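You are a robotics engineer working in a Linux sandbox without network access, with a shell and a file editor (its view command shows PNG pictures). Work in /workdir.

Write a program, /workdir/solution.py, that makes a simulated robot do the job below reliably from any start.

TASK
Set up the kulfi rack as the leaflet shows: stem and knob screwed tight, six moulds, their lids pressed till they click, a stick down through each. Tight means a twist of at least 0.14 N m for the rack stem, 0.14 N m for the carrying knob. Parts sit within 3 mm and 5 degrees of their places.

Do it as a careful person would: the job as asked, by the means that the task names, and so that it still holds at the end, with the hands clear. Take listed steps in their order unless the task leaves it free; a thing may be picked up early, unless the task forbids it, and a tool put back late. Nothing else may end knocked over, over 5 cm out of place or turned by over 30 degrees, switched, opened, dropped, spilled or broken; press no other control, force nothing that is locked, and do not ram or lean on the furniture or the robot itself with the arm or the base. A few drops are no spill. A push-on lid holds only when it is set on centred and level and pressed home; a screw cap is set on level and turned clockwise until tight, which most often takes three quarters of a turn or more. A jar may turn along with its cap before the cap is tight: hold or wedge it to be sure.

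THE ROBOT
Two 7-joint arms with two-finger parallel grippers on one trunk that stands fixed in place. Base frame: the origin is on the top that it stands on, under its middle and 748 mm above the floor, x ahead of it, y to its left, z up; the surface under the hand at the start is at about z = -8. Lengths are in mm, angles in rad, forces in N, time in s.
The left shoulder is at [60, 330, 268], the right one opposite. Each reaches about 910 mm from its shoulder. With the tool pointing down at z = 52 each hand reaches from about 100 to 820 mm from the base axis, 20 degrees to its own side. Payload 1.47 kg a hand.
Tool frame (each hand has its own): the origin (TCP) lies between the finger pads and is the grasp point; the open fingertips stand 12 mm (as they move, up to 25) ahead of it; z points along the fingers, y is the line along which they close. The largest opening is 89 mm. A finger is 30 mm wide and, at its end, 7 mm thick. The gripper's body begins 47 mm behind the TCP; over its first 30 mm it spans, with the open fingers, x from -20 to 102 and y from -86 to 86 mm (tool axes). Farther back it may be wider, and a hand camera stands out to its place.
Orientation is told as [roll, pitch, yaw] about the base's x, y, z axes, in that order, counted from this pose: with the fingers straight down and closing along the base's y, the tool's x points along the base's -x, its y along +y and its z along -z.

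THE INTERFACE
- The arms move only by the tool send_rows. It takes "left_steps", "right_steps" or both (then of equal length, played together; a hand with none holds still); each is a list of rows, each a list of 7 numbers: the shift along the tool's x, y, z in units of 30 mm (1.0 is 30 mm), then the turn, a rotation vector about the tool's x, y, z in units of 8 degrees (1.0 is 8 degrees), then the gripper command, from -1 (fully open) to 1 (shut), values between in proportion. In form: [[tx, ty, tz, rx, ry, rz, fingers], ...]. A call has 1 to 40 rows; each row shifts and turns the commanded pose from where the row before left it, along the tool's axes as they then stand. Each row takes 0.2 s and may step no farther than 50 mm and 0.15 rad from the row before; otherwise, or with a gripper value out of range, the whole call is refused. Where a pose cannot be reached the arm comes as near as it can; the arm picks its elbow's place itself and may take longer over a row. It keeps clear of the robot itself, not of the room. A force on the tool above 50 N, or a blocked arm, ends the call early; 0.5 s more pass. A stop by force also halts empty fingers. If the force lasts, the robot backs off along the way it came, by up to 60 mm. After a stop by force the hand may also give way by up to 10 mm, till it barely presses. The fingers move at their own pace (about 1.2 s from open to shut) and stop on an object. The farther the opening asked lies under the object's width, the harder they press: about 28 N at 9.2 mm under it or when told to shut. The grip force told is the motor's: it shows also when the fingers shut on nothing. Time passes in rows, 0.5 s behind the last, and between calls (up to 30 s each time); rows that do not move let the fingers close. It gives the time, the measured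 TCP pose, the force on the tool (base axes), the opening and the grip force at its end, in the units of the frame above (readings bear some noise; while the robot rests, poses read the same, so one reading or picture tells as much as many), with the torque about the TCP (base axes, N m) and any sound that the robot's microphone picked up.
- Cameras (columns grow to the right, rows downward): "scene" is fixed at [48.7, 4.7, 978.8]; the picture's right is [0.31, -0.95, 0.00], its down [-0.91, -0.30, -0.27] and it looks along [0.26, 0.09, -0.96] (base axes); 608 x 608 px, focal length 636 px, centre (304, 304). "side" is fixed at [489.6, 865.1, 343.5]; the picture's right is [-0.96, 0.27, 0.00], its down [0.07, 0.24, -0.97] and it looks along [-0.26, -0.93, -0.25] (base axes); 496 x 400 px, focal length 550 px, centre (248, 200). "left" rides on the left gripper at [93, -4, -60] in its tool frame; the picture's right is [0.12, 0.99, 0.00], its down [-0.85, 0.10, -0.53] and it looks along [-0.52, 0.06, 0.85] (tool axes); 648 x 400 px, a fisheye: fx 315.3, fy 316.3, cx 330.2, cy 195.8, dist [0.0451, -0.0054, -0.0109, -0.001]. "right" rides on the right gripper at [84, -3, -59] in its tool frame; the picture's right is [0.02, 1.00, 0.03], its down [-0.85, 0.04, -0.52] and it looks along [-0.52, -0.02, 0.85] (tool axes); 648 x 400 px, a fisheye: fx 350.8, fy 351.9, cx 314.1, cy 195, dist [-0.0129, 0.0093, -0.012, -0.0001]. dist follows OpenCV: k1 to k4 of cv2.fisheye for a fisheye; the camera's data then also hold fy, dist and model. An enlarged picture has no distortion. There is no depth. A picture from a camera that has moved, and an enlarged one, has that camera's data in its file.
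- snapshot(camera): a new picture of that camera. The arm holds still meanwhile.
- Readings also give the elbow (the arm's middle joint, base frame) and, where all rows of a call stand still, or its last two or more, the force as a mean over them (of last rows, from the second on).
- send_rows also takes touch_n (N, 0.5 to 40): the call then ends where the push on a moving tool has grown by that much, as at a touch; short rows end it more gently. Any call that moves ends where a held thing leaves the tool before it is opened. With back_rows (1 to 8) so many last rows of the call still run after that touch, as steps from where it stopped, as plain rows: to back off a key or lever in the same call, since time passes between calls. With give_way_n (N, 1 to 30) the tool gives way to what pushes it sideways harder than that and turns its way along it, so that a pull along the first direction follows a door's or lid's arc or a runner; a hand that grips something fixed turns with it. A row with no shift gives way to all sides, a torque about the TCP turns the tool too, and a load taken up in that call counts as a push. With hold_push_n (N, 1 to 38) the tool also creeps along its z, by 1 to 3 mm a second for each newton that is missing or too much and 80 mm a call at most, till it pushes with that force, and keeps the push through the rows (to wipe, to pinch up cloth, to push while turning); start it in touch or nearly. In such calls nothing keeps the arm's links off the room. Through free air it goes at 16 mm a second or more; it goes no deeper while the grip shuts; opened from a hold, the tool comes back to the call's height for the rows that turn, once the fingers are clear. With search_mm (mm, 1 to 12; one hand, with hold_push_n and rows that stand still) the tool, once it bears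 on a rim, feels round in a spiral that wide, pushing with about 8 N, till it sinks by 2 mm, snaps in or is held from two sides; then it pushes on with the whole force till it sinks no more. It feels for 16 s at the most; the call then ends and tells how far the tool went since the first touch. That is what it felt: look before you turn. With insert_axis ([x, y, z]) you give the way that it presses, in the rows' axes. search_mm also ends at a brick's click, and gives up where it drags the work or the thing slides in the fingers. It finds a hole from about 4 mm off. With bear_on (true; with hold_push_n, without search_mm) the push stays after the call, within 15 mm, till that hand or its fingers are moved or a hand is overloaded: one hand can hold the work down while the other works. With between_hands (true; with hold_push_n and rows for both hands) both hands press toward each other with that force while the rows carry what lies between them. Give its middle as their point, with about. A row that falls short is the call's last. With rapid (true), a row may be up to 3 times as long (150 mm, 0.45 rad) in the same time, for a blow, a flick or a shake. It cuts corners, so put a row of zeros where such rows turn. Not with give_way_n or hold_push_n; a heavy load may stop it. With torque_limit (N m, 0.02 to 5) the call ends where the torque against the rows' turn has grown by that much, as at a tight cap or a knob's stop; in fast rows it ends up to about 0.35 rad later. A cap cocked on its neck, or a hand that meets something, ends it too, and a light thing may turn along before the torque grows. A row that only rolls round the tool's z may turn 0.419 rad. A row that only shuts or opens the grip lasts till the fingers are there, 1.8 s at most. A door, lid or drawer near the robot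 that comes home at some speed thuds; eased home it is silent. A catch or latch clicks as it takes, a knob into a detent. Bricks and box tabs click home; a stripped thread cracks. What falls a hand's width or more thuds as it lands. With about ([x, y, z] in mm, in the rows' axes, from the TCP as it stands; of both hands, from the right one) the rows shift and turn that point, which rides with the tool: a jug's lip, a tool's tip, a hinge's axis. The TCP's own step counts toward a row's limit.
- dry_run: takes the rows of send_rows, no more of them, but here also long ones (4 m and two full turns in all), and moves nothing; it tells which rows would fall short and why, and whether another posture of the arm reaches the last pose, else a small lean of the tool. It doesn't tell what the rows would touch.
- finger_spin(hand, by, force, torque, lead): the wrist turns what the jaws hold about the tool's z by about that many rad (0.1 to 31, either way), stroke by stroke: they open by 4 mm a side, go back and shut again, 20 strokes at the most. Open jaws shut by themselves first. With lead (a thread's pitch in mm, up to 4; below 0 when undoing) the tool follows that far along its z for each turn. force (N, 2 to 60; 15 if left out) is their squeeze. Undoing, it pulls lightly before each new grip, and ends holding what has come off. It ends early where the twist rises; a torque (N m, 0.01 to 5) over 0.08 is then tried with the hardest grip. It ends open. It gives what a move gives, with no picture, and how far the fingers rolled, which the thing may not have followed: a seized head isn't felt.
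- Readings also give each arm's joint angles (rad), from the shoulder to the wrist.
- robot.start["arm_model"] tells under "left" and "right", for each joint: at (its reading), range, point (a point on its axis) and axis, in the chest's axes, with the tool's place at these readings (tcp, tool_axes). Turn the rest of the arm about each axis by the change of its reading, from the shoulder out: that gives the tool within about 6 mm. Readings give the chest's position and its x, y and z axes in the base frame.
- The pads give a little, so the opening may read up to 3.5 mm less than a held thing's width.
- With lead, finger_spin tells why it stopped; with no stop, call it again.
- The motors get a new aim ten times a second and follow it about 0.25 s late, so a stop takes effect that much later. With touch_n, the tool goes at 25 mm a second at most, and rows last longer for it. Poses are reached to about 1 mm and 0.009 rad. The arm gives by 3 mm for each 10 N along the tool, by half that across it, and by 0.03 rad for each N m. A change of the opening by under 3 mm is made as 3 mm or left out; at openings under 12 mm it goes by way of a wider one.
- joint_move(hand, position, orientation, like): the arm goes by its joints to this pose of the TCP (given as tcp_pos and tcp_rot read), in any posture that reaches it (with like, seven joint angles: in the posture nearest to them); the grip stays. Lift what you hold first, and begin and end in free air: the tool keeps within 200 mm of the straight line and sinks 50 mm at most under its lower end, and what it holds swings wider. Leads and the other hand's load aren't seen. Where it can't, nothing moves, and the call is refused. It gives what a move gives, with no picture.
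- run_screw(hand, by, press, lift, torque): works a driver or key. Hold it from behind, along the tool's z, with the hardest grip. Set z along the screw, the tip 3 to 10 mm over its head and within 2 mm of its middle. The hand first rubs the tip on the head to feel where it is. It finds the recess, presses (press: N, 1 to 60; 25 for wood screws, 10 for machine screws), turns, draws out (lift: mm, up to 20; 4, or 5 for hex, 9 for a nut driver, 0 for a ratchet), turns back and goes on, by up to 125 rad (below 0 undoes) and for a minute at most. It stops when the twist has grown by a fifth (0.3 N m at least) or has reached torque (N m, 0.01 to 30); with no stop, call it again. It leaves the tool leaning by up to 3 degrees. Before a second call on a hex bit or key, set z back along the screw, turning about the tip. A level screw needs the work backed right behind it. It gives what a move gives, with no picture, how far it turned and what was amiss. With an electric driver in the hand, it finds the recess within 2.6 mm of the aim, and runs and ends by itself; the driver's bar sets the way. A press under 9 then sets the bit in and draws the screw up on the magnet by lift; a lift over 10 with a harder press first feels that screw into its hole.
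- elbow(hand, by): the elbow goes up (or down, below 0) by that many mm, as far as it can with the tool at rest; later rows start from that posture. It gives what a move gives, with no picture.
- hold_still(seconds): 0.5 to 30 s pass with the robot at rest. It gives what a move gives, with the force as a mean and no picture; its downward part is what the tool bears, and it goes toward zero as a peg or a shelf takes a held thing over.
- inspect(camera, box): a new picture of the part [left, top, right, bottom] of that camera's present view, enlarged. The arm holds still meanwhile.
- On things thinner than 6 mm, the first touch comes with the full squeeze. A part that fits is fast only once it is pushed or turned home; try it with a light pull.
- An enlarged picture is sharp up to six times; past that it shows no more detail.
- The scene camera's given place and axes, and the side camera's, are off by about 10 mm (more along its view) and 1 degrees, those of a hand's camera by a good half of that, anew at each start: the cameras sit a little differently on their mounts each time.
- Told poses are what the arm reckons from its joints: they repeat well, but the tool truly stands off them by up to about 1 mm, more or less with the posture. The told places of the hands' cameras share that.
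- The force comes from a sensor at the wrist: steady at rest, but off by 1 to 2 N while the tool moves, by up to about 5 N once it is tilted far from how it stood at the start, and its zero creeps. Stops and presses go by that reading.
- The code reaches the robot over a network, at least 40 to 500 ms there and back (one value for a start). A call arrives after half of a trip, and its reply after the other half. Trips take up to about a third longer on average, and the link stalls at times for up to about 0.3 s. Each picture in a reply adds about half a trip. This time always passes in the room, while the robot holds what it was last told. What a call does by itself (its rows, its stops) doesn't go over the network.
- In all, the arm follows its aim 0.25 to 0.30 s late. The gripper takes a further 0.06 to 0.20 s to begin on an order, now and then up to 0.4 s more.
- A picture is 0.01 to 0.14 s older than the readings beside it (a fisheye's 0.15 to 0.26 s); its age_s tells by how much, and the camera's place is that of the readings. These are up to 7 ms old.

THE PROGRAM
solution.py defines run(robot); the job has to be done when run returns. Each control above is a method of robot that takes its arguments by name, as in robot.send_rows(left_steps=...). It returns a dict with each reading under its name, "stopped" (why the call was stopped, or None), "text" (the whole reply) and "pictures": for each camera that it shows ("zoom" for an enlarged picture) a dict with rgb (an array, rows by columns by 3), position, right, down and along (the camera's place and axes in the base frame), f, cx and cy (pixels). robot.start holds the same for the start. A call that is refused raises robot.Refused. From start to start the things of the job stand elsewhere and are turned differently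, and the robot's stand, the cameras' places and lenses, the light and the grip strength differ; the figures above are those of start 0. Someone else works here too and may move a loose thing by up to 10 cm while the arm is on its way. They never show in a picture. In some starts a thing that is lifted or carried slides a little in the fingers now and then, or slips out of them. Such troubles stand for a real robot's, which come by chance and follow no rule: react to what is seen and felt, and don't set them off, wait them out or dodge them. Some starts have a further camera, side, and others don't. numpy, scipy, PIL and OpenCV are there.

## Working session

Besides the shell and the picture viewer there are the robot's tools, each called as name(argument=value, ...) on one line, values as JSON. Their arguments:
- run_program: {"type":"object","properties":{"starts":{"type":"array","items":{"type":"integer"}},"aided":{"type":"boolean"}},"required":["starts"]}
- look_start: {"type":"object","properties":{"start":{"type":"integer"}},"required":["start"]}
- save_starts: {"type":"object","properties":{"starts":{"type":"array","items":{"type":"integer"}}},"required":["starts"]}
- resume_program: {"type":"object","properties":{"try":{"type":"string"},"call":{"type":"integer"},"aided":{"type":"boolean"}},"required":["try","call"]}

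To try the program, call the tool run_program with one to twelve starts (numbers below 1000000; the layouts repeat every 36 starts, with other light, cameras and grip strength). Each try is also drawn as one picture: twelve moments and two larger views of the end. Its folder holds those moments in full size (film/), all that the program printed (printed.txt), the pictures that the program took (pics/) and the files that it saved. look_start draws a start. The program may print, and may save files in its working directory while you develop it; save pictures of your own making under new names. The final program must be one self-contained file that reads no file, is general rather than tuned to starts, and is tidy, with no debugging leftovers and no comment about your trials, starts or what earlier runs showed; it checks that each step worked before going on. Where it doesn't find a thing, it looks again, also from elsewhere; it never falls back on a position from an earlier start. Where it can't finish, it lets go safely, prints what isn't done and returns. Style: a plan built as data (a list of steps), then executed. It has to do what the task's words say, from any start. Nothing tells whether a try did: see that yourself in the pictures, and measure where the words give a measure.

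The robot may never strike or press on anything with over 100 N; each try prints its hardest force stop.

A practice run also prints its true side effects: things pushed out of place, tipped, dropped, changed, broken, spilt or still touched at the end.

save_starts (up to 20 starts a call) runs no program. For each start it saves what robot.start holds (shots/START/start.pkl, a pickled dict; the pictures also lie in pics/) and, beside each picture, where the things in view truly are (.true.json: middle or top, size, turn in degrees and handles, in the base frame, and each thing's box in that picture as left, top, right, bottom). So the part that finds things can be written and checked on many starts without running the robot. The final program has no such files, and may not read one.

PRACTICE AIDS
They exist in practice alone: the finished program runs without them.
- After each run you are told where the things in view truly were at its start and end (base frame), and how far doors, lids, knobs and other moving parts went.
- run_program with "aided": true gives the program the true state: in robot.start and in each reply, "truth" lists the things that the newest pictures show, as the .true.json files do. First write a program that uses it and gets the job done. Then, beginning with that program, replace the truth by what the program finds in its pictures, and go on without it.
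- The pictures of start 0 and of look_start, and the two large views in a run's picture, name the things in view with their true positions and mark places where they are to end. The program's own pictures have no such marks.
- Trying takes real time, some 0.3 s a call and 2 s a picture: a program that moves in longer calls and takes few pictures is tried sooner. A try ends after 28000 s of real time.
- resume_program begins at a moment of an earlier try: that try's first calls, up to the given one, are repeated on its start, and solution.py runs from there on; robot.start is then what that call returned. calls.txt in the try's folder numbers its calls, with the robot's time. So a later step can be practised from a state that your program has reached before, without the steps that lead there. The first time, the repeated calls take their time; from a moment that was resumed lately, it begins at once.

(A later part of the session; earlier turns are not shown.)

```bash
cd /workdir && cat src/f_world.py
```

```text
# ---------------------------------------------------------------- the room

SHOULDERS = (shift((60, 330, 0)), shift((60, -330, 0)))
ROBOT_BODY = [post(np.eye(4), 57, -20, 55), post(np.eye(4), 45, 55, 85), post(np.eye(4), 22, 85, 1400),
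              box(np.eye(4), (-95, -28, 78), (72, 28, 115)),
              *(box(foot, (-81, -81, -20), (81, 81, 0)) for foot in SHOULDERS),
              *(post(foot, radius, 0, top) for foot in SHOULDERS for radius, top in ((66, 11), (52, 150)))]


class World:
    """What is known of the table. The mat's pose is the middle of its top, with x away from the robot."""

    def __init__(self, mat, mat_half):
        self.mat, self.mat_half = mat, mat_half
        self.rack = None
        self.loose = []
        self.surveyed = False

    @property
    def scale(self):
        return self.rack.scale

    def inside_mat(self, points):
        """How far points lie within the mat's edge; below zero off the mat."""
        return (self.mat_half - np.abs(carry(inverse(self.mat), points)[..., :2])).min(-1)

    def ground(self, points):
        return self.mat[2, 3] - MAT_THICKNESS * (self.inside_mat(points) < 0)

    def floor(self):
        return [box(self.mat, (*-self.mat_half, -50), (*self.mat_half, 0)),
                box(self.mat, (-2000, -2000, -500), (2000, 2000, -MAT_THICKNESS))]

    def fixtures(self):
        """The robot's body, the two walls and the leaflet, which leans back behind the mat."""
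        leaflet = self.mat @ shift((192, 0, -MAT_THICKNESS)) @ turn(EY * np.radians(25))
        return ROBOT_BODY + [box(self.mat, (-2000, -1200, -500), (2000, -610, 2000)),
                             box(self.mat, (400, -2000, -500), (1000, 2000, 2000)),
                             box(leaflet, (0, -230, -80), (150, 235, 315))]

    def things(self, *without):
        return [solid for thing in filter(None, [self.rack, *self.loose]) if thing not in without
                for solid in thing.solids()]

    def obstacles(self):
        """The kit as solids; till it has been surveyed, all the space in which it may stand."""
        if self.surveyed:
            return self.things()
        return [box(self.mat, (x, -2000, -50), (2000, 2000, top)) for x, top in ((-2000, 95), (50, 150))]

    def parts(self, kind):
        return [part for part in self.loose if part.kind == kind]

    def add(self, part):
        """Note a part; a block is taken to be full till a look shows otherwise."""
        self.loose.append(part)
        if isinstance(part.shape, Block):
            self.loose += [Part(part.shape.holds, part.pose @ shift(self.scale * np.array([0, y, HOLE_FLOOR])), self.scale)
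                           for y in part.shape.holes]


# ---------------------------------------------------------------- getting about

STYLES = np.array([(0, 0), (0.7, 0), (-0.7, 0), (1.4, 0), (-1.4, 0)])
SPINS = np.array([turn(EZ * angle) for angle in np.linspace(0, 2 * np.pi, 36, endpoint=False)])
LIFTS = np.arange(0, 281, 35)
TRAVEL_GAP = 20.0


@dataclass
class Station:
    """A tool pose that a hand can reach in a straight line from a hover, and its posture at the hover."""
    hand: Hand
    choice: int
    pose: np.ndarray
    hover: np.ndarray
    joints: np.ndarray
    merit: float


def best(stations):
    return max(filter(None, stations), key=lambda station: station.merit, default=None)


class Pilot:
    """Chooses postures and ways that keep clear of everything. One hand works while the other is parked."""

    def __init__(self, hands, world):
        self.hands, self.world = hands, world
        self.working = None
        self.shunned = []
        self.dice = np.random.default_rng(0)

    def other(self, hand):
        return self.hands[hand is self.hands[0]]

    def loaded_balls(self, hand):
        """The hand's balls as it is now, with what it holds."""
        if hand.held is None:
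            return hand.balls(hand.width)
        hull = hand.held.hull()
        return np.vstack([hand.balls(hand.width), np.c_[hull, np.ones(len(hull))]])

    def arm_gaps(self, hand, q, balls):
        """For each posture, the least gap of the arm to the room and of arm and hand to the robot itself."""
        world, arm, other = self.world, hand.arm, self.other(hand)
        own, radii, links = arm.balls(q), arm.ball_radii, arm.ball_links
        room = gap_to_solids(own[:, 4:], radii[4:], world.floor() + world.fixtures() + world.obstacles())
        moving, sizes = np.hstack([own, placed(arm.tool(q), balls)]), np.r_[radii, balls[:, 3]]
        outer = np.r_[links >= 6, np.ones(len(balls), bool)]
        itself = gap_to_balls(moving[:, outer], sizes[outer], own[:, links <= 2], radii[links <= 2])
        far = other.balls(FULL_OPENING)
        far_centres = np.vstack([other.arm.balls(other.parked), placed(other.arm.tool(other.parked), far)])
        across = gap_to_balls(moving, sizes, far_centres, np.r_[radii, far[:, 3]]) - 30
        return np.minimum.reduce([room, itself, across])

    def gaps(self, hand, q):
        world, balls = self.world, self.loaded_balls(hand)
        solids = world.floor() + world.fixtures() + world.obstacles()
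        return np.minimum(self.arm_gaps(hand, q, balls),
                          gap_to_solids(placed(hand.arm.tool(q), balls), balls[:, 3], solids))

    def station(self, hand, poses, rise, balls, things, bonus=0.0, least_gap=1.0):
        """The best of some tool poses for a hand, each to be reached from a hover that lies off it by rise."""
        world, arm = self.world, hand.arm
        way = np.linspace(0, 1, int(norm(rise) / 15) + 2)[:, None, None, None] * rise
        centres = placed(poses, balls)
        gaps = gap_to_solids(centres + way, balls[:, 3], world.fixtures() + things, least_gap + 8).min(0)
        fits = (gaps > least_gap) & (gap_to_solids(centres, balls[:, 3], world.floor()) > 0)
        choices = np.flatnonzero(fits & (norm(poses[:, :3, 3] - arm.shoulder) < 900))
        if not len(choices):
            return None
        low, arrived = arm.postures(poses[choices], STYLES)
        good = arrived & (arm.leeway(low) > 0.08)
        low, choices = low[good], np.repeat(choices, len(STYLES))[good]
        if not len(choices):
            return None
        high, arrived = arm.solve(shift(rise) @ poses[choices], low, 6)
        bulky = balls[balls[:, 3] > 10]
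        room = np.minimum(self.arm_gaps(hand, low, bulky), self.arm_gaps(hand, high, bulky))
        leeway = np.minimum(arm.leeway(low), arm.leeway(high))
        merit = ((gaps + bonus)[choices] + 0.15 * room + 8 * np.minimum(leeway, 0.4)
                 - norm((high - hand.joints) * (2, 1, 1, 1, 1, 1, 0.6)) - 3 * (hand is not self.working)
                 - 0.7 * np.abs(high[:, 2]) - 6 * np.maximum(np.abs(high[:, 0]) - 1.7, 0))
        for posture in self.shunned:
            merit -= 10 * np.exp(-(norm(high - posture) / 0.6) ** 2)
        good = arrived & (room > 5) & (leeway > 0.08) & (np.abs(high - low).max(1) < 0.9)
        if not good.any():
            return None
        k = np.where(good, merit, -np.inf).argmax()
        return Station(hand, choices[k], poses[choices[k]], shift(rise) @ poses[choices[k]], high[k], merit[k])

    def passable(self, hand, begin, end):
        """Whether the way by the joints is clear; near its ends it may be as close as they are."""
        q = np.linspace(begin, end, int(norm((end - begin) * (20, 20, 14, 14, 12, 12, 5))) + 6)
        places = hand.arm.tool(q)[:, :3, 3]
        if (norm(places - np.linspace(places[0], places[-1], len(q))).max() > 170
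                or places[:, 2].min() < min(places[0, 2], places[-1, 2]) - 35):
            return False
        gaps = self.gaps(hand, q)
        near_ends = [gaps[k] - 1.5 + 0.1 * norm(places - places[k]) for k in (0, -1)]
        return bool(np.all(gaps > np.minimum(TRAVEL_GAP, np.minimum(*near_ends))))

    def ladder(self, hand, q):
        """The postures straight above one, as far up as the way is free."""
        rungs = [q]
        for lift in LIFTS[1:]:
            found, arrived = hand.arm.solve((shift(EZ * lift) @ hand.arm.tool(q))[None], rungs[-1:], 4)
            if not arrived[0] or hand.arm.leeway(found[0]) < min(0.06, hand.arm.leeway(q) - 0.01):
                break
            rungs.append(found[0])
        gaps = self.gaps(hand, np.array(rungs))
        return rungs[:np.cumprod(gaps > min(gaps[0] - 1, 2)).sum()]

    def routes(self, hand, goal):
        """Ways to a posture, the short ones first: up, by the joints, perhaps over other postures, and down."""
        ups, downs = self.ladder(hand, hand.joints), self.ladder(hand, goal)
        for i, j in sorted(itertools.product(range(len(ups)), range(len(downs))),
                           key=lambda pair: sum(pair) + 3 * np.count_nonzero(pair)):
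            yield i, j, [ups[i], downs[j]]
        for spread in np.linspace(0.2, 0.9, 250):
            i, j = self.dice.integers(len(ups)), self.dice.integers(len(downs))
            stops = np.linspace(ups[i], downs[j], self.dice.integers(3, 5))[1:-1]
            stops += spread * self.dice.normal(size=stops.shape) * (1, 0.7, 0.7, 0.7, 0.7, 0.7, 1)
            if hand.arm.leeway(stops).min() > 0.1 and self.gaps(hand, stops).min() > TRAVEL_GAP:
                yield i, j, [ups[i], *stops, downs[j]]

    def travel(self, hand, pose, joints):
        for up, down, route in self.routes(hand, joints):
            if all(self.passable(hand, *leg) for leg in zip(route, route[1:])):
                if up:
                    hand.move(shift(EZ * LIFTS[up]) @ hand.pose)
                for stop in route[1:-1]:
                    hand.swing(hand.arm.tool(stop), stop)
                hand.swing(shift(EZ * LIFTS[down]) @ pose, route[-1])
                if down:
                    hand.move(pose)
                return
        raise NoWay("no clear way was found")

    def park(self):
        hand = self.working
        if hand is not None:
            self.travel(hand, hand.arm.tool(hand.parked), hand.parked)
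        self.working = None

    def go(self, choose):
        """Take a hand to the hover of the station that choose gives, after parking the other hand."""
        for _ in range(5):
            station = choose()
            if station is None:
                return None
            if station.hand is not self.working:
                self.park()
            self.working = station.hand
            try:
                self.travel(station.hand, station.hover, station.joints)
                return station
            except NoWay:
                self.shunned.append(station.joints)
        return None

    def choose_parking(self, hand):
        """Move a hand off to its own end of the mat, where it will wait from now on."""
        poses = np.concatenate([self.world.mat @ shift((x, -hand.arm.side * y, 360)) @ SPINS[::3] @ frame(TOOL_ZERO)
                                for x in (-40, 60, 160) for y in (420, 470, 520)])
        aside = np.abs(carry(inverse(self.world.mat), poses[:, :3, 3])[:, 1])
        station = self.station(hand, poses, 0 * EZ, hand.balls(FULL_OPENING), self.world.obstacles(), 0.04 * aside, 35)
        if station is None:
            raise Trouble("no place to park was found")
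        self.travel(hand, station.pose, station.joints)
        hand.parked = hand.joints

    def lookout(self, hand, target, distance, slants, bearing=None):
        """A station from which a hand's camera faces a target, if it can at the first slant and from that bearing."""
        camera = frame(np.array([EY, EX, -EZ]).T * (-1, -1, 1), EZ * distance)
        poses = np.concatenate([shift(target) @ SPINS @ turn(EY * slant) @ camera for slant in slants])
        wish = np.zeros(len(SPINS)) if bearing is None else 12 * SPINS[:, :3, 0] @ heading(bearing)
        bonus = np.concatenate([wish - 4 * k for k in range(len(slants))])
        return self.station(hand, poses @ inverse(hand.camera), 0 * EZ, self.loaded_balls(hand),
                            self.world.obstacles(), bonus, 12)
```

```bash
cd /workdir && cat src/g_find.py
```

```text
# ---------------------------------------------------------------- finding things in pictures

SCAN_SPAN = 130


def find_mat(view):
    """The green mat's pose and half sizes."""
    flat = view.from_above(np.array([350.0, 0, 0]), 700)
    red, green, blue = np.moveaxis(flat.smooth, 2, 0)
    mask = ((green > 1.2 * red) & (green > 1.1 * blue) & (green > 25)).astype(np.uint8)
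    pixels = np.argwhere(cv2.morphologyEx(mask, cv2.MORPH_OPEN, np.ones((11, 11)))[::2, ::2])[:, ::-1] * 2
    if len(pixels) < 10000:
        raise Trouble("the mat wasn't found")
    middle, size, angle = cv2.minAreaRect(flat.at_height(pixels, 0)[:, :2].astype(np.float32))
    angle = (angle + 90 * (size[0] > size[1]) + 90) % 180 - 90
    return shift((*middle, 0)) @ turn(EZ * np.radians(angle)), np.sort(size) / 2


def candidates(view, outline, rests, centre, span, tile, least):
    """Where a model may rest within span of a centre: (score, pose) pairs, the best first.

    rests are the model's sized poses over the base frame's origin, all of about one height.
    """
    height = np.median(carry(rests[0], outline(carry(inverse(rests[0]), EZ * 500))[0])[:, 2])
    flat = view.from_above(np.array([*centre[:2], height]), span + 100)
    edges = edge_field(flat.smooth, 1.0)
    count = int(np.ceil(2 * span / tile))
    reach = int(span / count) + 1
    found = []
    for offset in itertools.product(np.linspace(-span, span, 2 * count + 1)[1::2], repeat=2):
        if not view.shows(view.project([*(centre[:2] + offset), height]), -reach):
            continue
        poses = shift((*(centre[:2] + offset), 0)) @ np.array(rests)
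        scores = np.array([slide_scores(edges, *trace(flat, inverse(flat.pose) @ pose,
                                                      *outline(carry(inverse(pose), view.eye))), reach)
                           for pose in poses])
        top = scores.max(0)
        for row, column in np.argwhere((top > least) & (top == cv2.dilate(top, np.ones((21, 21))))):
            found.append((top[row, column],
                          shift((column - reach, reach - row, 0)) @ poses[scores[:, row, column].argmax()]))
    return sorted(found, key=lambda pair: -pair[0])


def unsized(pose):
    """A sized pose split into a plain one and its scale."""
    scale = float(norm(pose[:3, 0]))
    return sized(pose, 1 / scale), scale


def about(axes, x):
    """The motion that a nudge makes when it is given in a frame's axes."""
    return axes @ nudge(x) @ inverse(axes)


def hidden(points, eye, solids):
    """Which points have a solid between them and the eye."""
    probes = points + np.linspace(0.01, 0.8, 32)[:, None, None] * (eye - points)
    middles = probes.mean(1)
    spans = norm(probes - middles[:, None]).max(1)
    covered = np.zeros(len(points), bool)
    for solid in solids:
        covered |= (solid.distance(probes[solid.distance(middles) < spans]) < 0).any(0)
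    return covered


def in_sight(view, thing, solids=()):
    """The outline of a part or of the rack, without the stretches that the fingers or some solids hide."""
    pose = sized(thing.pose, thing.scale)

    def seen(eye):
        points, tangents = thing.outline(eye)
        free = ~hidden(carry(pose, points), view.eye, [*view.fingers, *solids])
        return points[free], tangents[free]

    return seen


def edge_points(thing, eye):
    pose = sized(thing.pose, thing.scale)
    return carry(pose, thing.outline(carry(inverse(pose), eye))[0])


def exposure(view, part, solids):
    """The share of a part that a picture would show, and whether that has the part's colour."""
    points = edge_points(part, view.eye)
    pixels = view.project(points)
    free = view.shows(pixels) & ~hidden(points, view.eye, [*view.fingers, *solids])
    if not free.any():
        return 0.0, False
    inner = 0.65 * pixels[free] + 0.35 * pixels[free].mean(0)
    red, green, blue = np.log(view.sample(inner[None])[0] + 2).T
    hue, (least, most) = np.median([red - green, blue - green], axis=1), part.shape.colour
    return float(free.mean()), bool(np.all((hue > least) & (hue < most)))


def match(view, thing, pivot, spread, slide, solids=()):
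    """The motion about a frame that lays a part or the rack on a picture's edges, and the share that were met."""
    pose = sized(thing.pose, thing.scale)
    sight = view, in_sight(view, thing, solids), lambda x: inverse(view.pose) @ about(pivot, x) @ pose
    x, shares = fit_edges([sight], spread, slide)
    return about(pivot, x), shares[0]


def grounded(view, world, kind, outline, rests, centre, span, tile, least):
    """Scored guesses at parts that rest on the mat or the table, apart from other things and in sight."""
    ground = sized(frame(world.mat[:3, :3], EZ * (world.mat[2, 3] - 2)), world.scale)
    solids = world.fixtures() + world.things(*world.parts(kind))
    for score, pose in candidates(view, outline, ground @ rests, centre, span, tile, least):
        part = Part(kind, *unsized(pose))
        ray = part.top - view.eye
        part = part.moved(shift(ray / ray[2] * (world.ground(part.middle) - ground[2, 3])))
        if min(solid.distance(part.middle) for solid in solids) > 2:
            shown, coloured = exposure(view, part, solids)
            if shown > 0.6 and coloured:
                yield score, part, solids


def sightings(view, world, kind, centre, fallen):
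    """Parts of a kind that a picture seems to show round a place, the likeliest first."""
    shape, found = SHAPES[kind], []
    tile = 2 * SCAN_SPAN if isinstance(shape, Block) else 90 if fallen else 45
    for index, rests in enumerate(shape.rests(fallen)):
        if (kind, fallen, index) == ("mould", True, 0):
            found += mouths(view, world, rests, centre)
            continue
        guesses = grounded(view, world, kind, shape.outline, rests, centre, SCAN_SPAN, tile, 0.2)
        for _, part, solids in itertools.islice(guesses, 20):
            motion, share = match(view, part, shift(part.middle), (6, 6, 3, 0.02, 0.02, 0.2), 0, solids)
            found.append((share, part.moved(motion)))
    return [part for score, part in sorted(found, key=lambda pair: -pair[0]) if score > 0.28]


def mouths(view, world, rests, centre):
    """Lying moulds. Their sides mirror the table, so they are known by their dark mouths."""
    radius, height = SHAPES["mould"].marks[0]
    for score, part, _ in grounded(view, world, "mould", lambda eye: circle(radius, height), rests, centre,
                                   1.4 * SCAN_SPAN, 46, 0.35):
        pose = sized(part.pose, part.scale)
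        within, around = (view.sample(view.project(carry(pose, circle(size * radius, height)[0]))[None]).sum(2)
                          for size in (0.6, 1.5))
        facing = unit(view.eye - part.top) @ part.pose[:3, 2]
        if facing > 0.3 and np.percentile(within, 60) < 0.75 * np.percentile(around, 20):
            yield score, part


def measure(view, part, solids):
    """A part as an enlarged picture shows it, and its support; it is also tried leaning and turned."""
    if isinstance(part.shape, Block):
        pivot, spread, slide, turns = part.top, (5, 5, 1, 0.002, 0.002, 0.05), 3, []
    elif part.tilt > 1 and part.tilt < np.pi - 1:
        pivot, spread, slide = part.top, (5, 5, 2, 0.03, 0.03, 0.1), 3
        turns = np.outer((0.08, -0.08, 0.16, -0.16, 0.26, -0.26), EZ)
    elif part.kind == "stick":
        pivot, spread, slide = part.on_axis(10), (1, 1, 0.3, 0.03, 0.03, 0.01), 0
        turns = [lean * heading(angle) for lean in (0.025, 0.05) for angle in np.arange(8) * np.pi / 4 + 16 * lean]
    else:
        pivot, spread, slide = part.top, (5, 5, 5, 0.03, 0.03, 0.01), 5
        turns = (0.25 if part.shape.height < 50 else 0.03) * heading(np.arange(6) * np.pi / 3)
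    fits = []
    for rotation in (np.zeros(3), *turns):
        guess = part.moved(about(shift(pivot), np.r_[0, 0, 0, rotation]))
        motion, share = match(view, guess, shift(pivot), spread, slide, solids)
        fits.append((share - 0.2 * norm(rotation), guess.moved(motion)))
        if share > 0.75:
            break
    return max(fits, key=lambda fit: fit[0])


def find_rack(view, centre, span, known=None):
    """The rack as one picture shows it, or None; it is looked for as it was last known, or else empty."""
    if known is None:
        known = Rack(np.eye(4), 1.0)
        rests = [sized(turn(EZ * np.radians(angle)), scale)
                 for angle in range(0, 60, 3) for scale in np.linspace(0.92, 1.08, 5)]
    else:
        level = shift(EZ * known.pose[2, 3]) @ turn(EZ * rotvec(known.pose)[2])
        rests = [sized(level @ turn(EZ * np.radians(angle)), known.scale) for angle in range(-30, 30, 3)]
    found = candidates(view, known.outline, rests, centre, span, 2 * span, 0.2)
    return Rack(*unsized(found[0][1]), known.fitted) if found else None


def fit_mount(rack, views):
    """Fit the rack together with the error in a camera's mount; gives the least support, the rack and that error.

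    Each view may also be off a little by itself, as the arm's readings are.
    """
    correction = np.eye(4)
    spread = [10, 10, 10, 0.05, 0.05, 0.05, 0.03] + [4, 4, 4, 0.01, 0.01, 0.01] + [0.4] * 3 * len(views)

    def local(x, k):
        camera = views[k].told @ correction @ nudge(x[7:]) @ shift(x[13 + 3 * k:][:3])
        return inverse(camera) @ sized(rack.pose @ nudge(x), rack.scale * (1 + x[6]))

    for slide in (14, 4, 2):
        x, shares = fit_edges([(view, in_sight(view, rack), partial(local, k=k)) for k, view in enumerate(views)],
                              spread, slide)
        rack, correction = Rack(rack.pose @ nudge(x), rack.scale * (1 + x[6])), correction @ nudge(x[7:])
    print(np.round(shares, 2), rack.pose[:3, 3], rotvec(rack.pose) * 57.3, round(rack.scale, 4), correction[:3, 3], rotvec(correction) * 57.3)  # DEV
    return min(shares), rack, correction


def fit_mat(world, views):
    """The mat's pose and half sizes as its edges show in pictures from the hands."""
    slab, solids = Block(tuple(world.mat_half), MAT_THICKNESS, "", ()), world.fixtures() + world.things()
    under = world.mat @ shift(-EZ * MAT_THICKNESS)

    def outline(eye, view):
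        points, tangents = (column[::3] for column in slab.outline(eye))
        free = ~hidden(carry(under, points), view.eye, view.fingers + solids)
        return points[free], tangents[free]

    def local(x, view):
        return inverse(view.pose) @ under @ nudge((*x[:2], 0, 0, 0, x[2])) @ np.diag([*(1 + x[3:]), 1, 1])

    x, _ = fit_edges([(view, partial(outline, view=view), partial(local, view=view)) for view in views],
                     (20, 20, 0.03, 0.05, 0.05), reaches=(25, 16, 10, 6, 3, 2))
    return world.mat @ nudge((*x[:2], 0, 0, 0, x[2])), world.mat_half * (1 + x[3:])
```

```bash
cd /workdir && cat src/h_scout.py src/z_run.py w/build.sh w/devtail.py w/dev.py w/fake.py
```

```text
# ---------------------------------------------------------------- looking round

# Distance, slant and bearing of the looks at the rack that calibrate a hand's camera.
CALIBRATION_LOOKS = ((330, 0.15, -1.4), (200, 0.65, 0.0), (320, 0.6, 1.4), (210, 0.4, 2.8))
# Places to look at, in the mat's frame: a grid over the mat and the table before it, then the table round them.
NEAR_PLACES = ((100, -90), (100, -270), (-70, -270), (-230, -270), (-230, -90), (-70, -90),
               (100, 90), (-70, 90), (100, 270), (-70, 270), (-230, 270), (-230, 90))
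FAR_PLACES = ((-380, 130), (-380, -130), (-190, -480), (50, -480), (270, -370), (270, 370), (50, 480), (-190, 480))
SURE = 0.45     # the support from which a fit counts


class Scout:
    """Keeps the world up to date by looking."""

    def __init__(self, link, pilot):
        self.link, self.pilot, self.world, self.hands = link, pilot, pilot.world, pilot.hands

    def face(self, hands, target, distance, slants, bearing=None):
        """Bring the camera of one of the hands to face a target; gives that hand, or None if none can."""
        station = self.pilot.go(lambda: best(self.pilot.lookout(hand, target, distance, slants, bearing)
                                             for hand in hands))
        if station is None:
            return None
        station.hand.settle()
        return station.hand

    def places(self, grid):
        return [carry(self.world.mat, (x, y, 20)) for x, y in grid]

    def spot_rack(self, hand):
        """The rack as a hand first sees it: where the scene camera shows it, or else anywhere on the table."""
        world = self.world
        scene = View(self.link.snapshot("scene"))
        rough = find_rack(scene, carry(world.mat, (-90, 0, 0)), 250, world.rack)
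        guesses = [carry(rack.pose, EZ * 35) for rack in (world.rack, rough) if rack]
        for target in guesses + self.places(NEAR_PLACES):
            if self.face([hand], target, 330, (0.15, 0.4), hand.arm.side * CALIBRATION_LOOKS[0][2]):
                rack = find_rack(hand.look(), target, SCAN_SPAN, world.rack)
                if rack and rough and world.rack is None:
                    mat, world.mat_half = find_mat(scene)
                    world.mat = shift(np.clip(rack.pose[:3, 3] - rough.pose[:3, 3], -50, 50)) @ mat
                if rack:
                    return rack
        raise Trouble("the rack wasn't found")

    def calibrate(self, hand):
        """Measure the rack and the mount of a hand's camera on pictures from several sides."""
        world, rack, views = self.world, self.spot_rack(hand), []
        target = carry(rack.pose, EZ * 35)
        for distance, slant, bearing in CALIBRATION_LOOKS:
            if self.face([hand], target, distance, (slant, 0.55, 0.3), hand.arm.side * bearing):
                views.append(hand.look(target[None], 110))
        if len(views) < 3:
            raise Trouble("the rack can't be seen from enough sides")
        for lean in (0 * EZ, *(0.06 * heading(np.arange(6) * np.pi / 3 - np.pi / 2))):
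            guess = Rack(about(shift(target), np.r_[0, 0, 0, lean]) @ rack.pose, rack.scale)
            share, fitted, correction = fit_mount(guess, views)
            if share > 0.6:
                fitted.scale = (fitted.scale + (world.rack or fitted).scale) / 2
                world.rack, hand.correction = fitted, correction
                return self.level_mat()
        raise Trouble("the pictures of the rack don't agree")

    def level_mat(self):
        """Take the mat's height from the rack, which rests on it, on the table, or on both."""
        world = self.world
        rim = carry(sized(world.rack.pose, world.scale), circle(PLATE_RADIUS, 0)[0])
        if np.ptp(rim[:, 2]) > 4:
            world.mat[2, 3] = rim[:, 2].min() + MAT_THICKNESS
        else:
            world.mat[2, 3] = rim[:, 2].mean() + MAT_THICKNESS * (world.inside_mat(rim.mean(0)) < -45)

    def examine(self, hand, part):
        """Measure a part on an enlarged picture; tells whether it is there."""
        view = hand.look(edge_points(part, hand.eye), 10)
        share, seen = measure(view, part, self.world.fixtures() + self.world.things(part))
        dev_note("examine", part=(part.kind, part.pose), seen=seen.pose, share=share)  # DEV
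        print("   examine", part.kind, seen.middle, "tilt %.1f" % np.degrees(seen.tilt), "moved", seen.top - part.top, "share %.2f" % share)  # DEV
        if share > SURE:
            part.pose = seen.pose
        return share > SURE

    def missing(self):
        """The kinds of which there should be more than are known."""
        known = [part.kind for part in self.world.loose] + [kind for kind, _ in self.world.rack.fitted]
        known += [hand.held.kind for hand in self.hands if hand.held]
        return [kind for kind, count in COUNTS.items() if known.count(kind) < count]

    def scan(self, hand, centre, fallen=False):
        """Look for the missing parts round a place, and note those that are found; gives the picture."""
        world, view = self.world, hand.look()
        for kind in self.missing():
            tried = []
            for part in sightings(view, world, kind, centre, fallen) if fallen or kind != "stick" else ():
                taken = [other.middle for other in world.parts(kind)]
                if (kind not in self.missing() or len(tried) >= 3 or any(norm(part.top - top) < 10 for top in tried)
                        or any(solid.distance(middle) < 3 for solid in part.solids() for middle in taken)):
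                    continue
                if self.examine(hand, part):
                    world.add(part)
                else:
                    tried.append(part.top)
        return view

    def searches(self, near):
        """Looks of (place, slants, bearing, whether for fallen parts), from the likeliest on."""
        grid, steep, slanted = self.places(NEAR_PLACES), (0.1, 0.4, 0.7), (0.7, 0.5)
        toward_robot = rotvec(self.world.mat)[2] + np.pi
        if near is not None:
            grid.sort(key=lambda place: norm(place - near))
            yield near, steep, None, False
            yield near, steep, None, True
        yield from ((place, steep, None, False) for place in grid)
        if near is None:
            grid.sort(key=lambda place: np.round(self.world.inside_mat(place) / 100) - place[1] / 1e4)
        for bearing in toward_robot + np.array([0, 2.1, -2.1]):
            yield from ((place, slanted, bearing, True) for place in grid)
        yield from ((place, steep, None, fallen) for place in self.places(FAR_PLACES) for fallen in (False, True))
        yield from ((place, slanted, toward_robot + 1, False) for place in grid)

    def survey(self, near=None):
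        """Look round the table till everything is found."""
        world, views = self.world, []
        for place, slants, bearing, fallen in self.searches(near):
            if not self.missing():
                break
            hand = self.face(self.hands, place, 330, slants, bearing)
            print("survey", place, bearing, fallen, hand and hand.name, self.missing())  # DEV
            if hand:
                views.append(self.scan(hand, place, fallen))
        if not world.surveyed:
            world.mat, world.mat_half = fit_mat(world, views[:len(NEAR_PLACES)])
            world.surveyed = True


def run(robot):
    link = Link(robot)
    hands = [Hand(link, name) for name in HANDS]
    world = World(*find_mat(View(robot.start["pictures"]["scene"])))
    pilot = Pilot(hands, world)
    for hand in hands:
        pilot.choose_parking(hand)
    scout = Scout(link, pilot)
    for hand in hands:
        scout.calibrate(hand)
    dev_state(world, hands, "calibrated")  # DEV
    scout.searches = lambda near, f=scout.searches: itertools.islice(f(near), 18)
    scout.survey()
    dev_state(world, hands, "surveyed")  # DEV
    print("missing", scout.missing())
#!/bin/bash
# build.sh dev|final [extra tail files]
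cd /workdir
if [ "$1" = final ]; then cat src/*.py | grep -v '# DEV$' > solution.py; else shift; cat src/*.py w/devtail.py "$@" > solution.py; fi
python -m py_compile solution.py && wc -l solution.py


# ================= DEV ONLY
import pickle, time, traceback
np.set_printoptions(suppress=True, precision=2, linewidth=220)
class Recorder:
    def __init__(s, robot):
        s.robot, s.start, s.Refused, s.log = robot, robot.start, robot.Refused, []
        s.t0 = time.time()
    def __getattr__(s, name):
        def call(**k):
            t = time.time()
            try: o = getattr(s.robot, name)(**k)
            except s.Refused as e:
                s.log.append((name, k, str(e))); print('  #%d REFUSED' % len(s.log), name, e); raise
            e = dict(o); e['pictures'] = {c: {a: b for a, b in p.items() if a != 'rgb'} for c, p in o['pictures'].items()}; e['real'] = time.time() - t
            s.log.append((name, k, e))
            extra = [l for l in o['text'].split('\n') if not l.startswith(('left_', 'right_', 'chest', 'clock')) and 'joints allow' not in l and 'as was asked' not in l and 'stops so far' not in l and 'mean' not in l]
            if extra and name not in ('snapshot', 'inspect'): print('  #%d t=%s' % (len(s.log), o.get('clock')), name, extra)
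            return o
        return call
def dev_state(world, hands, tag):
    P = lambda p: p and (p.kind, p.pose)
    st = dict(mat=world.mat.copy(), half=world.mat_half, rack=world.rack and (world.rack.pose, world.rack.scale, list(world.rack.fitted)), loose=[P(p) for p in world.loose],
              hands=[dict(correction=h.correction, parked=h.parked, mount=h.mount, opening=h.opening, held=P(h.held)) for h in hands], call=len(REC.log), tag=tag)
    STATES.append(st)
    print('== state', len(STATES) - 1, tag, 'call', len(REC.log), 'sim', hands[0].link.readings['clock'], 'real %.0f cpu %.0f' % (time.time() - REC.t0, time.process_time()))
STATES = []
def dev_note(tag, **k): REC.log[-1][2].setdefault('notes', []).append((tag, k))
_run = run
def run(robot):
    global REC
    REC = Recorder(robot)
    try: _run(REC)
    except Exception: print(traceback.format_exc())
    finally:
        pickle.dump((REC.log, STATES), open('log.pkl', 'wb'))
        print('\n' * 2000)
import glob,pickle,sys
from mont import mont
from truth import truth,start
exec(compile(''.join(open(f).read() for f in sorted(glob.glob('/workdir/src/*.py'))),'/workdir/w/_all.py','exec'))
open('/workdir/w/_all.py','w').write(''.join(open(f).read() for f in sorted(glob.glob('/workdir/src/*.py'))))
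np.set_printoptions(suppress=True,precision=2,linewidth=170)
def canvas(v,g=1): return (255*(v.rgb[...,::-1]/255)**g).astype(np.uint8).copy()
def dots(im,px,c=(0,0,255),r=0):
    for p in np.clip(np.atleast_2d(px),-99,9999): cv2.circle(im,(int(round(p[0])),int(round(p[1]))),r,c,-1 if r<3 else 1)
    return im
import json
def loadpic(f):
    p=json.load(open(f[:-4]+'.json')); p['rgb']=cv2.imread(f)[...,::-1].copy(); return p
def loadrun(name):
    """pictures of a run with the readings before them; states"""
    d=glob.glob('/workdir/runs/%s'%name)[0]; log,states=pickle.load(open(d+'/log.pkl','rb'))
    files=[f for f in sorted(glob.glob(d+'/pics/*.png'),key=lambda f:int(f.split('/')[-1].split('_')[0])) if not f.split('/')[-1].startswith('000')]
    out=[]; last=None
    for n,(name,k,o) in enumerate(log):
        if isinstance(o,str): continue
        if 'left_tcp_pos' in o: last=o
        if name in('snapshot','inspect'):
            out.append(dict(call=n+1,camera=k['camera'],zoom=name=='inspect',file=files[len(out)] if len(out)<len(files) else None,meta=list(o['pictures'].values())[0],readings=last,truth=o.get('truth'),notes=o.get('notes',[])))
    return out,states,log
class FH:
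    def __init__(s,r,name): s.link=type('L',(),dict(readings=r)); s.name=name
    reading=Hand.reading; pose=Hand.pose; width=Hand.width; fingers=Hand.fingers
def toview(p,st):
    pic=dict(p['meta'],rgb=cv2.imread(p['file'])[...,::-1].copy())
    if p['camera'] not in HANDS: return View(pic)
    return View(pic,st['hands'][HANDS.index(p['camera'])]['correction'],FH(p['readings'],p['camera']).fingers())
def draw(im,v,outline,pose,c=(0,0,255)):
    pts,_=outline(carry(inverse(pose),v.eye)); return dots(im,v.project(carry(pose,pts)),c)
NAMES={'mould':'kulfi mould','lid':'mould lid','knob':'carrying knob','stem':'rack stem','stick':'bamboo stick','stem block':'rack stem','stick block':'bamboo stick'}
def mkworld(st):
    w=World(st['mat'].copy(),st['half']); w.rack=Rack(*st['rack']); w.surveyed=True; w.loose=[Part(k,p,w.scale) for k,p in st['loose']]; return w
def dev_note(*a,**k): pass
def dev_state(*a,**k): pass
from dev import *
import time
class Fake:
    """kinematic stand-in"""
    class Refused(Exception): pass
    def __init__(s,i):
        s.start=start(i); s.r={k:v for k,v in s.start.items() if k not in('pictures','arm_model')}; s.arms={h:Arm(s.start,h) for h in HANDS}; s.calls=[]; s.t=0
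    def put(s,h,q):
        T=s.arms[h].tool(q); s.r[h+'_joint angles']=list(q); s.r[h+'_tcp_pos']=T[:3,3]; s.r[h+'_tcp_rot']=Rotation.from_matrix(T[:3,:3]@TOOL_ZERO).as_euler('xyz')
    def out(s): s.r['clock']=s.t; return dict(s.r,stopped=None,text='',pictures={})
    def joint_move(s,hand,position,orientation,like):
        d=np.abs(np.array(like)-s.r[hand+'_joint angles']).max(); s.t+=0.9+d/1.2; s.calls.append(('jm',hand,round(d,1))); s.put(hand,np.array(like)); return s.out()
    def hold_still(s,seconds): s.t+=seconds; return s.out()
    def send_rows(s,**k):
        for h in HANDS:
            if h+'_steps' in k:
                q=np.array(s.r[h+'_joint angles']); T=s.arms[h].tool(q)
                for row in k[h+'_steps']:
                    T=T@nudge(np.array(row[:6])*np.repeat([30,np.radians(8)],3)); q=s.arms[h].solve(T[None],q[None],5)[0][0]; s.t+=0.2
                    if s.arms[h].leeway(q)<0: print('LIMIT',h,q)
                s.put(h,q); s.r[h+'_width']=(1-row[6])*44.5; s.t+=0.6; s.calls.append(('rows',h,len(k[h+'_steps'])))
        return s.out()
```

```bash
cd /workdir && cat w/base.py w/e2.py w/e3.py w/e4.py w/e5.py w/log.sh w/truth.py w/mont.py; ls runs
```

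```text
import numpy as np, time, pickle, os, json
from scipy.spatial.transform import Rotation as Rot
R0=np.diag([-1.,1,-1])
def Rm(rpy): return Rot.from_euler('xyz',rpy).as_matrix()@R0
def down(yaw): return Rm([0,0,yaw])
class B:
    def __init__(s,robot):
        s.dt=0; s.r=robot; s.last=robot.start; s.g={h:1-2*min(89,robot.start[h+'_width'])/89 if robot.start[h+'_finger_force']<3 else 1. for h in('left','right')}
    def call(s,name,**k):
        t=time.time(); o=getattr(s.r,name)(**k)
        if 'left_tcp_pos' in o: s.last=o
        s.dt=time.time()-t
        return o
    def pose(s,h): return np.array(s.last[h+'_tcp_pos'],float),Rm(s.last[h+'_tcp_rot'])
    def rows(s,h,p,R,step=40,g=None):
        p0,Ra=s.pose(h)
        if R is None: R=Ra
        if g is not None: s.g[h]=g
        p=np.array(p,float); rv=Rot.from_matrix(Ra.T@R).as_rotvec()
        n=int(max(1,np.ceil(np.linalg.norm(p-p0)/step),np.ceil(np.linalg.norm(rv)/0.14)))
        out=[];Rc=Ra
        for i in range(n):
            out.append([*(Rc.T@(p-p0)/n/30),*(rv/n/np.radians(8)),s.g[h]]); Rc=Rc@Rot.from_rotvec(rv/n).as_matrix()
        return [[float(x) for x in r] for r in out]
    def move(s,h,p,R=None,step=40,g=None,quiet=False,**k):
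        rows=s.rows(h,p,R,step,g)
        for i in range(0,len(rows),40):
            o=s.call('send_rows',**{h+'_steps':rows[i:i+40]},**k)
            if o['stopped']: break
        if not quiet: s.show(h,o,'move '+str(np.round(p,1)))
        return o
    def grip(s,h,w):
        s.g[h]=1-2*w/89
        o=s.call('send_rows',**{h+'_steps':[[0,0,0,0,0,0,s.g[h]]]}); s.show(h,o,'grip %s'%w); return o
    def show(s,h,o,tag=''):
        extra=[l for l in o['text'].split('\n') if not l.startswith(('left_','right_','chest','clock')) and 'joints allow' not in l and l!=o['stopped']]
        print(tag,h,'t',o['clock'],o[h+'_tcp_pos'],o[h+'_tcp_rot'],'F',o[h+'_ft_force'],'T',o[h+'_ft_torque'],'w',o[h+'_width'],o[h+'_finger_force'],o['stopped'],extra,'%.1fs'%s.dt)
def rpy(R): return [float(x) for x in Rot.from_matrix(R@R0).as_euler('xyz')]
def aim(b,h,campos,target,up):
    """tool pose whose camera stands at campos and looks at target"""
    pic=b.r.start['pictures'][h]; p0=np.array(b.r.start[h+'_tcp_pos']);Rt=Rm(b.r.start[h+'_tcp_rot'])
    C=Rt.T@np.array([pic['right'],pic['down'],pic['along']]).T; c=Rt.T@(pic['position']-p0)
    z=np.array(target,float)-campos; z/=np.linalg.norm(z); x=np.cross(z,up); x/=np.linalg.norm(x)
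    R=np.array([x,np.cross(z,x),z]).T@C.T; R=Rot.from_matrix(R).as_matrix()
    return campos-R@c,R
def jm(b,h,p,R,like=None):
    try:
        k={} if like is None else dict(like=[float(x) for x in like])
        o=b.call('joint_move',hand=h,position=[float(x) for x in p],orientation=rpy(R),**k); b.show(h,o,'jm'); print('   q',o[h+'_joint angles']); return True
    except b.r.Refused as e: print('refused',h,p,e); return False
def zoom(b,cam,P,half):
    pic=b.call('snapshot',camera=cam)['pictures'][cam]; uv=proj(pic,np.array(P,float)); r=half*pic['f']/np.linalg.norm(np.array(P)-pic['position'])
    H,W=pic['rgb'].shape[:2]
    try: return b.call('inspect',camera=cam,box=[int(max(0,uv[0]-r)),int(max(0,uv[1]-r)),int(min(W,uv[0]+r)),int(min(H,uv[1]+r))])['pictures']['zoom']
    except b.r.Refused as e: print('refused',e)
def planar(K,h,p,R):
    sg=1 if h=='right' else -1; best=None
    az=np.arctan2(p[1]-K.pt[0][1],p[0]-K.pt[0][0])*sg
    for q7 in (-2.2,0,2.2):
        q=K.ik([az,0,0,2,0,1.2,q7],np.array(p,float),R,60); q=(q+np.pi)%(2*np.pi)-np.pi
        c=abs(q[2])+abs(q[4])+10*(abs(q[6])>3)+np.linalg.norm(K.fk(q)[0]-p)
        if best is None or c<best[0]: best=(c,q)
    return best[1]
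def tool(yaw,pitch=0,roll=0): return Rot.from_euler('z',yaw).as_matrix()@np.diag([1.,-1,-1])@Rot.from_euler('YX',[pitch,roll]).as_matrix()
def run(robot):
    b=B(robot)
    K={h:Kin(robot.start,h) for h in('left','right')} if 'arm_model' in robot.start else None
    print('arm_model' in robot.start, list(robot.start['pictures']))
    h='left'
    def tr(*names):
        T=b.call('snapshot',camera='side')['truth']
        for t in T:
            if t['name'] in names: print('    ',t)
        return T
    def roll(a,step,g,**k):
        n=int(np.ceil(abs(a)/step))
        o=b.call('send_rows',left_steps=[[0,0,0,0,0,a/n/np.radians(8),g]]*n,**k); b.show(h,o,'roll %.2f'%a); return o
    for i in range(5):
        q7=b.last['left_joint angles'][6]
        o=roll(q7+2.7,0.41,1,hold_push_n=10,torque_limit=0.08)
        tr('mould rack','rack stem')
        if o['stopped']: break
        b.grip(h,36)
        roll(-5.4,0.41,b.g[h])
        b.grip(h,0)
    for i in range(8):
        o=roll(0.1,0.05,1,hold_push_n=15)
        tr('mould rack','rack stem')
        if abs(o['left_ft_torque'][2])>0.45: break
def tip(w): return np.sqrt(55.0 ** 2 - (w / 2 - 9) ** 2) - 30
def run(robot):
    b=B(robot)
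    K={h:Kin(robot.start,h) for h in('left','right')}
    def go(h,p,R): return jm(b,h,p,R,planar(K[h],h,p,R))
    def tr(*names):
        T=b.call('snapshot',camera='side')['truth']
        for t in T:
            if t['name'] in names and np.hypot(t['centre'][0]-257,t['centre'][1]-90)<90: print('    ',t)
        return T
    def roll(h,a,step,g,pre=0,**k):
        n=int(np.ceil(abs(a)/step))
        o=b.call('send_rows',**{h+'_steps':([[0,0,pre/30,0,0,0,g]] if pre else [])+[[0,0,0,0,0,a/n/np.radians(8),g]]*n},**k); b.show(h,o,'roll %.2f'%a); return o
    b.grip('left',50); b.move('left',b.pose('left')[0]+[0,0,110]); go('left',[380,330,280],tool(-2))
    T=tr('mould rack'); rack=[t for t in T if t['name']=='mould rack'][0]; rx,ry=rack['centre'][:2]; s=174/180; z0=-1
    h='right'; R=tool(2.5); b.grip(h,55)
    gz=z0+22*s+tip(35)-10
    go(h,[316,-138,120],R); b.move(h,[316,-138,gz+15],R); b.move(h,[316,-138,gz],R,touch_n=8); b.grip(h,0)
    b.move(h,[316,-138,260],R); off=gz-z0
    R=tool(1.13+2.5); go(h,[rx,ry,260],R); b.move(h,[rx,ry,z0+162*s+off+4],R); b.move(h,[rx,ry,z0+162*s+off+3],R)
    b.call('snapshot',camera=h)
    b.move(h,[rx,ry,z0+150*s+off-2],R,touch_n=4,step=3); print('foot above', b.pose(h)[0][2]-off-z0-150*s)
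    tr('mould rack','rack stem','carrying knob')
    for i in range(6):
        q7=b.last[h+'_joint angles'][6]
        o=roll(h,2.8-q7,0.41,1,pre=1.5,torque_limit=0.07)
        tr('mould rack','rack stem','carrying knob')
        if o['stopped']: break
        b.grip(h,44)
        roll(h,-5.6,0.41,b.g[h],pre=-0.7)
        b.grip(h,0)
    for i in range(8):
        o=roll(h,0.1,0.05,1,hold_push_n=12)
        tr('mould rack','rack stem','carrying knob')
        if abs(o[h+'_ft_torque'][2])>0.33: break
    b.grip(h,55); b.move(h,b.pose(h)[0]+[0,0,60]); go(h,[380,-250,280],tool(2))
    print('\n'*2000)
def tip(w): return np.sqrt(55.0 ** 2 - (w / 2 - 9) ** 2) - 30
def run(robot):
    b=B(robot)
    K={h:Kin(robot.start,h) for h in('left','right')}
    def go(h,p,R): return jm(b,h,p,R,planar(K[h],h,p,R))
    def tr(*names,cam='side'):
        T=b.call('snapshot',camera=cam)['truth']
        for t in T:
            if t['name'] in names and np.hypot(t['centre'][0]-257,t['centre'][1]-90)<90: print('    ',t)
        return T
    def roll(h,a,step,g,pre=0,**k):
        n=int(np.ceil(abs(a)/step))
        o=b.call('send_rows',**{h+'_steps':([[0,0,pre/30,0,0,0,g]] if pre else [])+[[0,0,0,0,0,a/n/np.radians(8),g]]*n},**k); b.show(h,o,'roll %.2f'%a); return o
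    h='right'; s=174/180; z0=-1
    for i in range(3):
        q7=b.last[h+'_joint angles'][6]
        o=roll(h,2.3-q7,0.41,1,pre=1.5,torque_limit=0.07)
        tr('mould rack','rack stem','carrying knob')
        if o['stopped']: break
        b.grip(h,44)
        roll(h,-5.1,0.41,b.g[h],pre=-0.7)
        b.grip(h,0)
    for i in range(3):
        o=roll(h,0.4,0.04,1,hold_push_n=12,torque_limit=max(0.03,0.27-b.last[h+'_ft_torque'][2]))
        T=tr('mould rack','rack stem','carrying knob')
    b.grip(h,55); b.move(h,b.pose(h)[0]+[0,0,60]); go(h,[380,-250,280],tool(2))
    T=tr('mould rack','rack stem','carrying knob'); rack=[t for t in T if t['name']=='mould rack'][0]
    a=np.radians(rack['yaw']+180); c=np.array(rack['centre'][:2])+64*s*np.array([np.cos(a),np.sin(a)]); print('seat',c)
    def at(xy,z,R,reach): return np.array([*xy,z])-R[:,2]*reach
    # mould
    h='left'; b.grip(h,62); lean=-0.26
    R=tool(1.5,lean); print('lean z',R[:,2]); r=tip(44)-12; xy=(331,284)
    go(h,at(xy,z0+75*s+70,R,r),R); b.move(h,at(xy,z0+75*s+15,R,r),R); b.move(h,at(xy,z0+75*s,R,r),R,touch_n=6); b.grip(h,0); b.call('snapshot',camera=h)
    b.move(h,at(xy,z0+75*s+110,R,r),R)
    R=tool(a,lean); b.move(h,at(c,z0+75*s+110,R,r),R); b.move(h,at(c,z0+(75+43)*s+10,R,r),R); b.call('snapshot',camera=h)
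    b.move(h,at(c,z0+80*s-3,R,r),R,touch_n=4,step=5); print('above seat',b.pose(h)[0]-at(c,z0+80*s,R,r))
    b.grip(h,54); b.move(h,b.pose(h)[0]-R[:,2]*60); b.call('snapshot',camera=h); tr('mould rack','kulfi mould')
    b.move(h,b.pose(h)[0]+[0,50,120]); go(h,[380,330,280],tool(2))
    T=tr(cam='scene'); T=b.call('snapshot',camera='right')['truth']; print([t for t in T if 'lid' in t['name']])
    print('\n'*2000)
def tip(w): return np.sqrt(55.0 ** 2 - (w / 2 - 9) ** 2) - 30
def run(robot):
    b=B(robot)
    K={h:Kin(robot.start,h) for h in('left','right')}
    def go(h,p,R): return jm(b,h,p,R,planar(K[h],h,p,R))
    def tr(*names,cam='side'):
        T=b.call('snapshot',camera=cam)['truth']
        for t in T:
            if t['name'] in names and np.hypot(t['centre'][0]-257,t['centre'][1]-90)<90: print('    ',t)
        return T
    def roll(h,a,step,g,pre=0,**k):
        n=int(np.ceil(abs(a)/step))
        o=b.call('send_rows',**{h+'_steps':([[0,0,pre/30,0,0,0,g]] if pre else [])+[[0,0,0,0,0,a/n/np.radians(8),g]]*n},**k); b.show(h,o,'roll %.2f'%a); return o
    h='left'; s=174/180; z0=-1; c=np.array([276.6,156.5]); a=np.radians(76)
    def at(xy,z,R,reach): return np.array([*xy,z])-R[:,2]*reach
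    b.grip(h,60); lean=-0.19; R=tool(0.5,lean); r=tip(45)-4.5; xy=(74,94); g=-8.3+12*s
    go(h,at(xy,g+130,R,r),R); b.move(h,at(xy,g+20,R,r),R); b.move(h,at(xy,g,R,r),R,touch_n=6); b.grip(h,0); b.call('snapshot',camera=h)
    b.move(h,at(xy,g+130,R,r),R)
    R=tool(a,lean); G=z0+90*s; b.move(h,at(c+(-90,30),G+40,R,r),R); b.move(h,at(c,G+40,R,r),R); b.move(h,at(c,G+12,R,r),R);  b.move(h,at(c,G+11,R,r),R); b.call('snapshot',camera=h)
    b.move(h,at(c,G-3,R,r),R,touch_n=3,step=2); print('above seat',b.pose(h)[0]-at(c,G,R,r)); tr('mould lid'); zoom(b,'side',[*c,80],45)
    for f in (6,10,14,18,24,30):
        o=b.call('send_rows',left_steps=[[0,0,0,0,0,0,1]]*3,hold_push_n=f,insert_axis=[float(x) for x in -R[2]]); b.show(h,o,'push %d'%f); print('above seat',b.pose(h)[0]-at(c,G,R,r))
        if 'click' in o['text']: print({k:v for k,v in o.items() if not k.startswith(('left','right','chest','text','truth'))}); break
    tr('mould lid'); zoom(b,'side',[*c,80],45)
    b.grip(h,54); b.move(h,b.pose(h)[0]-R[:,2]*70); b.call('snapshot',camera=h); tr('mould rack','kulfi mould','mould lid')
    b.move(h,b.pose(h)[0]+[0,50,100]); b.grip(h,24)
    T=tr(); st=[t for t in T if t['name']=='bamboo stick' and t['centre'][1]>230][0]; xy=st['centre'][:2]
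    lean=-0.1; R=tool(np.pi-0.22-0.4,lean); r=tip(5)-11; g=3+119*s
    go(h,at(xy,g+80,R,r),R); b.call('snapshot',camera=h); b.move(h,at(xy,g+25,R,r),R); b.move(h,at(xy,g,R,r),R,touch_n=4); b.grip(h,0); b.call('snapshot',camera=h)
    b.move(h,at(xy,g+130,R,r),R); print([t for t in tr() if t['name']=='bamboo stick' and t['centre'][2]>100])
    R=tool(a,lean); G=z0+(8+119)*s
    b.move(h,at(c,g+130,R,r),R); b.move(h,at(c,G+87*s+5,R,r),R); b.move(h,at(c,G+87*s+4,R,r),R); tr('bamboo stick','mould lid'); zoom(b,h,[*c,100],50); zoom(b,'side',[*c,100],45)
    b.move(h,at(c,G-3,R,r),R,touch_n=3,step=5); print('above seat',b.pose(h)[0]-at(c,G,R,r)); tr('bamboo stick','mould lid')
    if b.pose(h)[0][2]<at(c,G+50,R,r)[2]:
        b.grip(h,16); b.move(h,b.pose(h)[0]+[0,0,60]); tr('bamboo stick','mould lid','kulfi mould','mould rack');  zoom(b,'side',[*c,100],100)
    print('\n'*2000)
#!/bin/bash
grep -v '^$' /workdir/runs/$1*/printed.txt | sed -e "s/'size': \[[^]]*\], //g" -e "s/'name': //g" | cut -c1-${2:-200}; tail -1 /workdir/runs/$1*/calls.txt
import json,pickle
def truth(i):
    T={}
    for c in ['scene','left','right','side']:
        try:
            for t in json.load(open(f'/workdir/shots/{i}/pics/000_{c}.true.json'))['things']:
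                T[(t['name'],tuple(t['centre']))]=t
        except FileNotFoundError: pass
    return list(T.values())
def start(i): return pickle.load(open(f'/workdir/shots/{i}/start.pkl','rb'))
import sys,cv2,numpy as np
def mont(files,out,cols=3,h=600,label=True):
    ims=[]
    for f in files:
        im=cv2.imread(f) if isinstance(f,str) else f
        s=min(h/im.shape[0],h*1.62/im.shape[1]) if im.shape[1]>1.1*im.shape[0] else h/im.shape[0]
        im=cv2.resize(im,None,fx=s,fy=s,interpolation=cv2.INTER_AREA if s<1 else cv2.INTER_CUBIC)
        if label and isinstance(f,str): cv2.putText(im,f.split('/')[-1][:-4],(5,18),0,0.55,(0,255,255),2)
        ims.append(im)
    W=max(i.shape[1] for i in ims);H=max(i.shape[0] for i in ims)
    ims=[cv2.copyMakeBorder(i,0,H-i.shape[0],0,W-i.shape[1],0) for i in ims]
    while len(ims)%cols: ims.append(np.zeros_like(ims[0]))
    cv2.imwrite(out,np.vstack([np.hstack(ims[i:i+cols]) for i in range(0,len(ims),cols)]))
if __name__=='__main__':
    mont(sys.argv[3:],'/workdir/w/v.png',int(sys.argv[1]),int(sys.argv[2]))
003_start0
004_start12
005_start12
006_start30
007_start30
008_start0
009_start0
010_start0
011_start0
012_start0
013_start0
014_start0
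016_start0
016_start18
016_start26
016_start7
017_start11
017_start15
017_start18
017_start21
017_start23
017_start26
017_start27
017_start30
017_start32
017_start33
017_start4
017_start7
```

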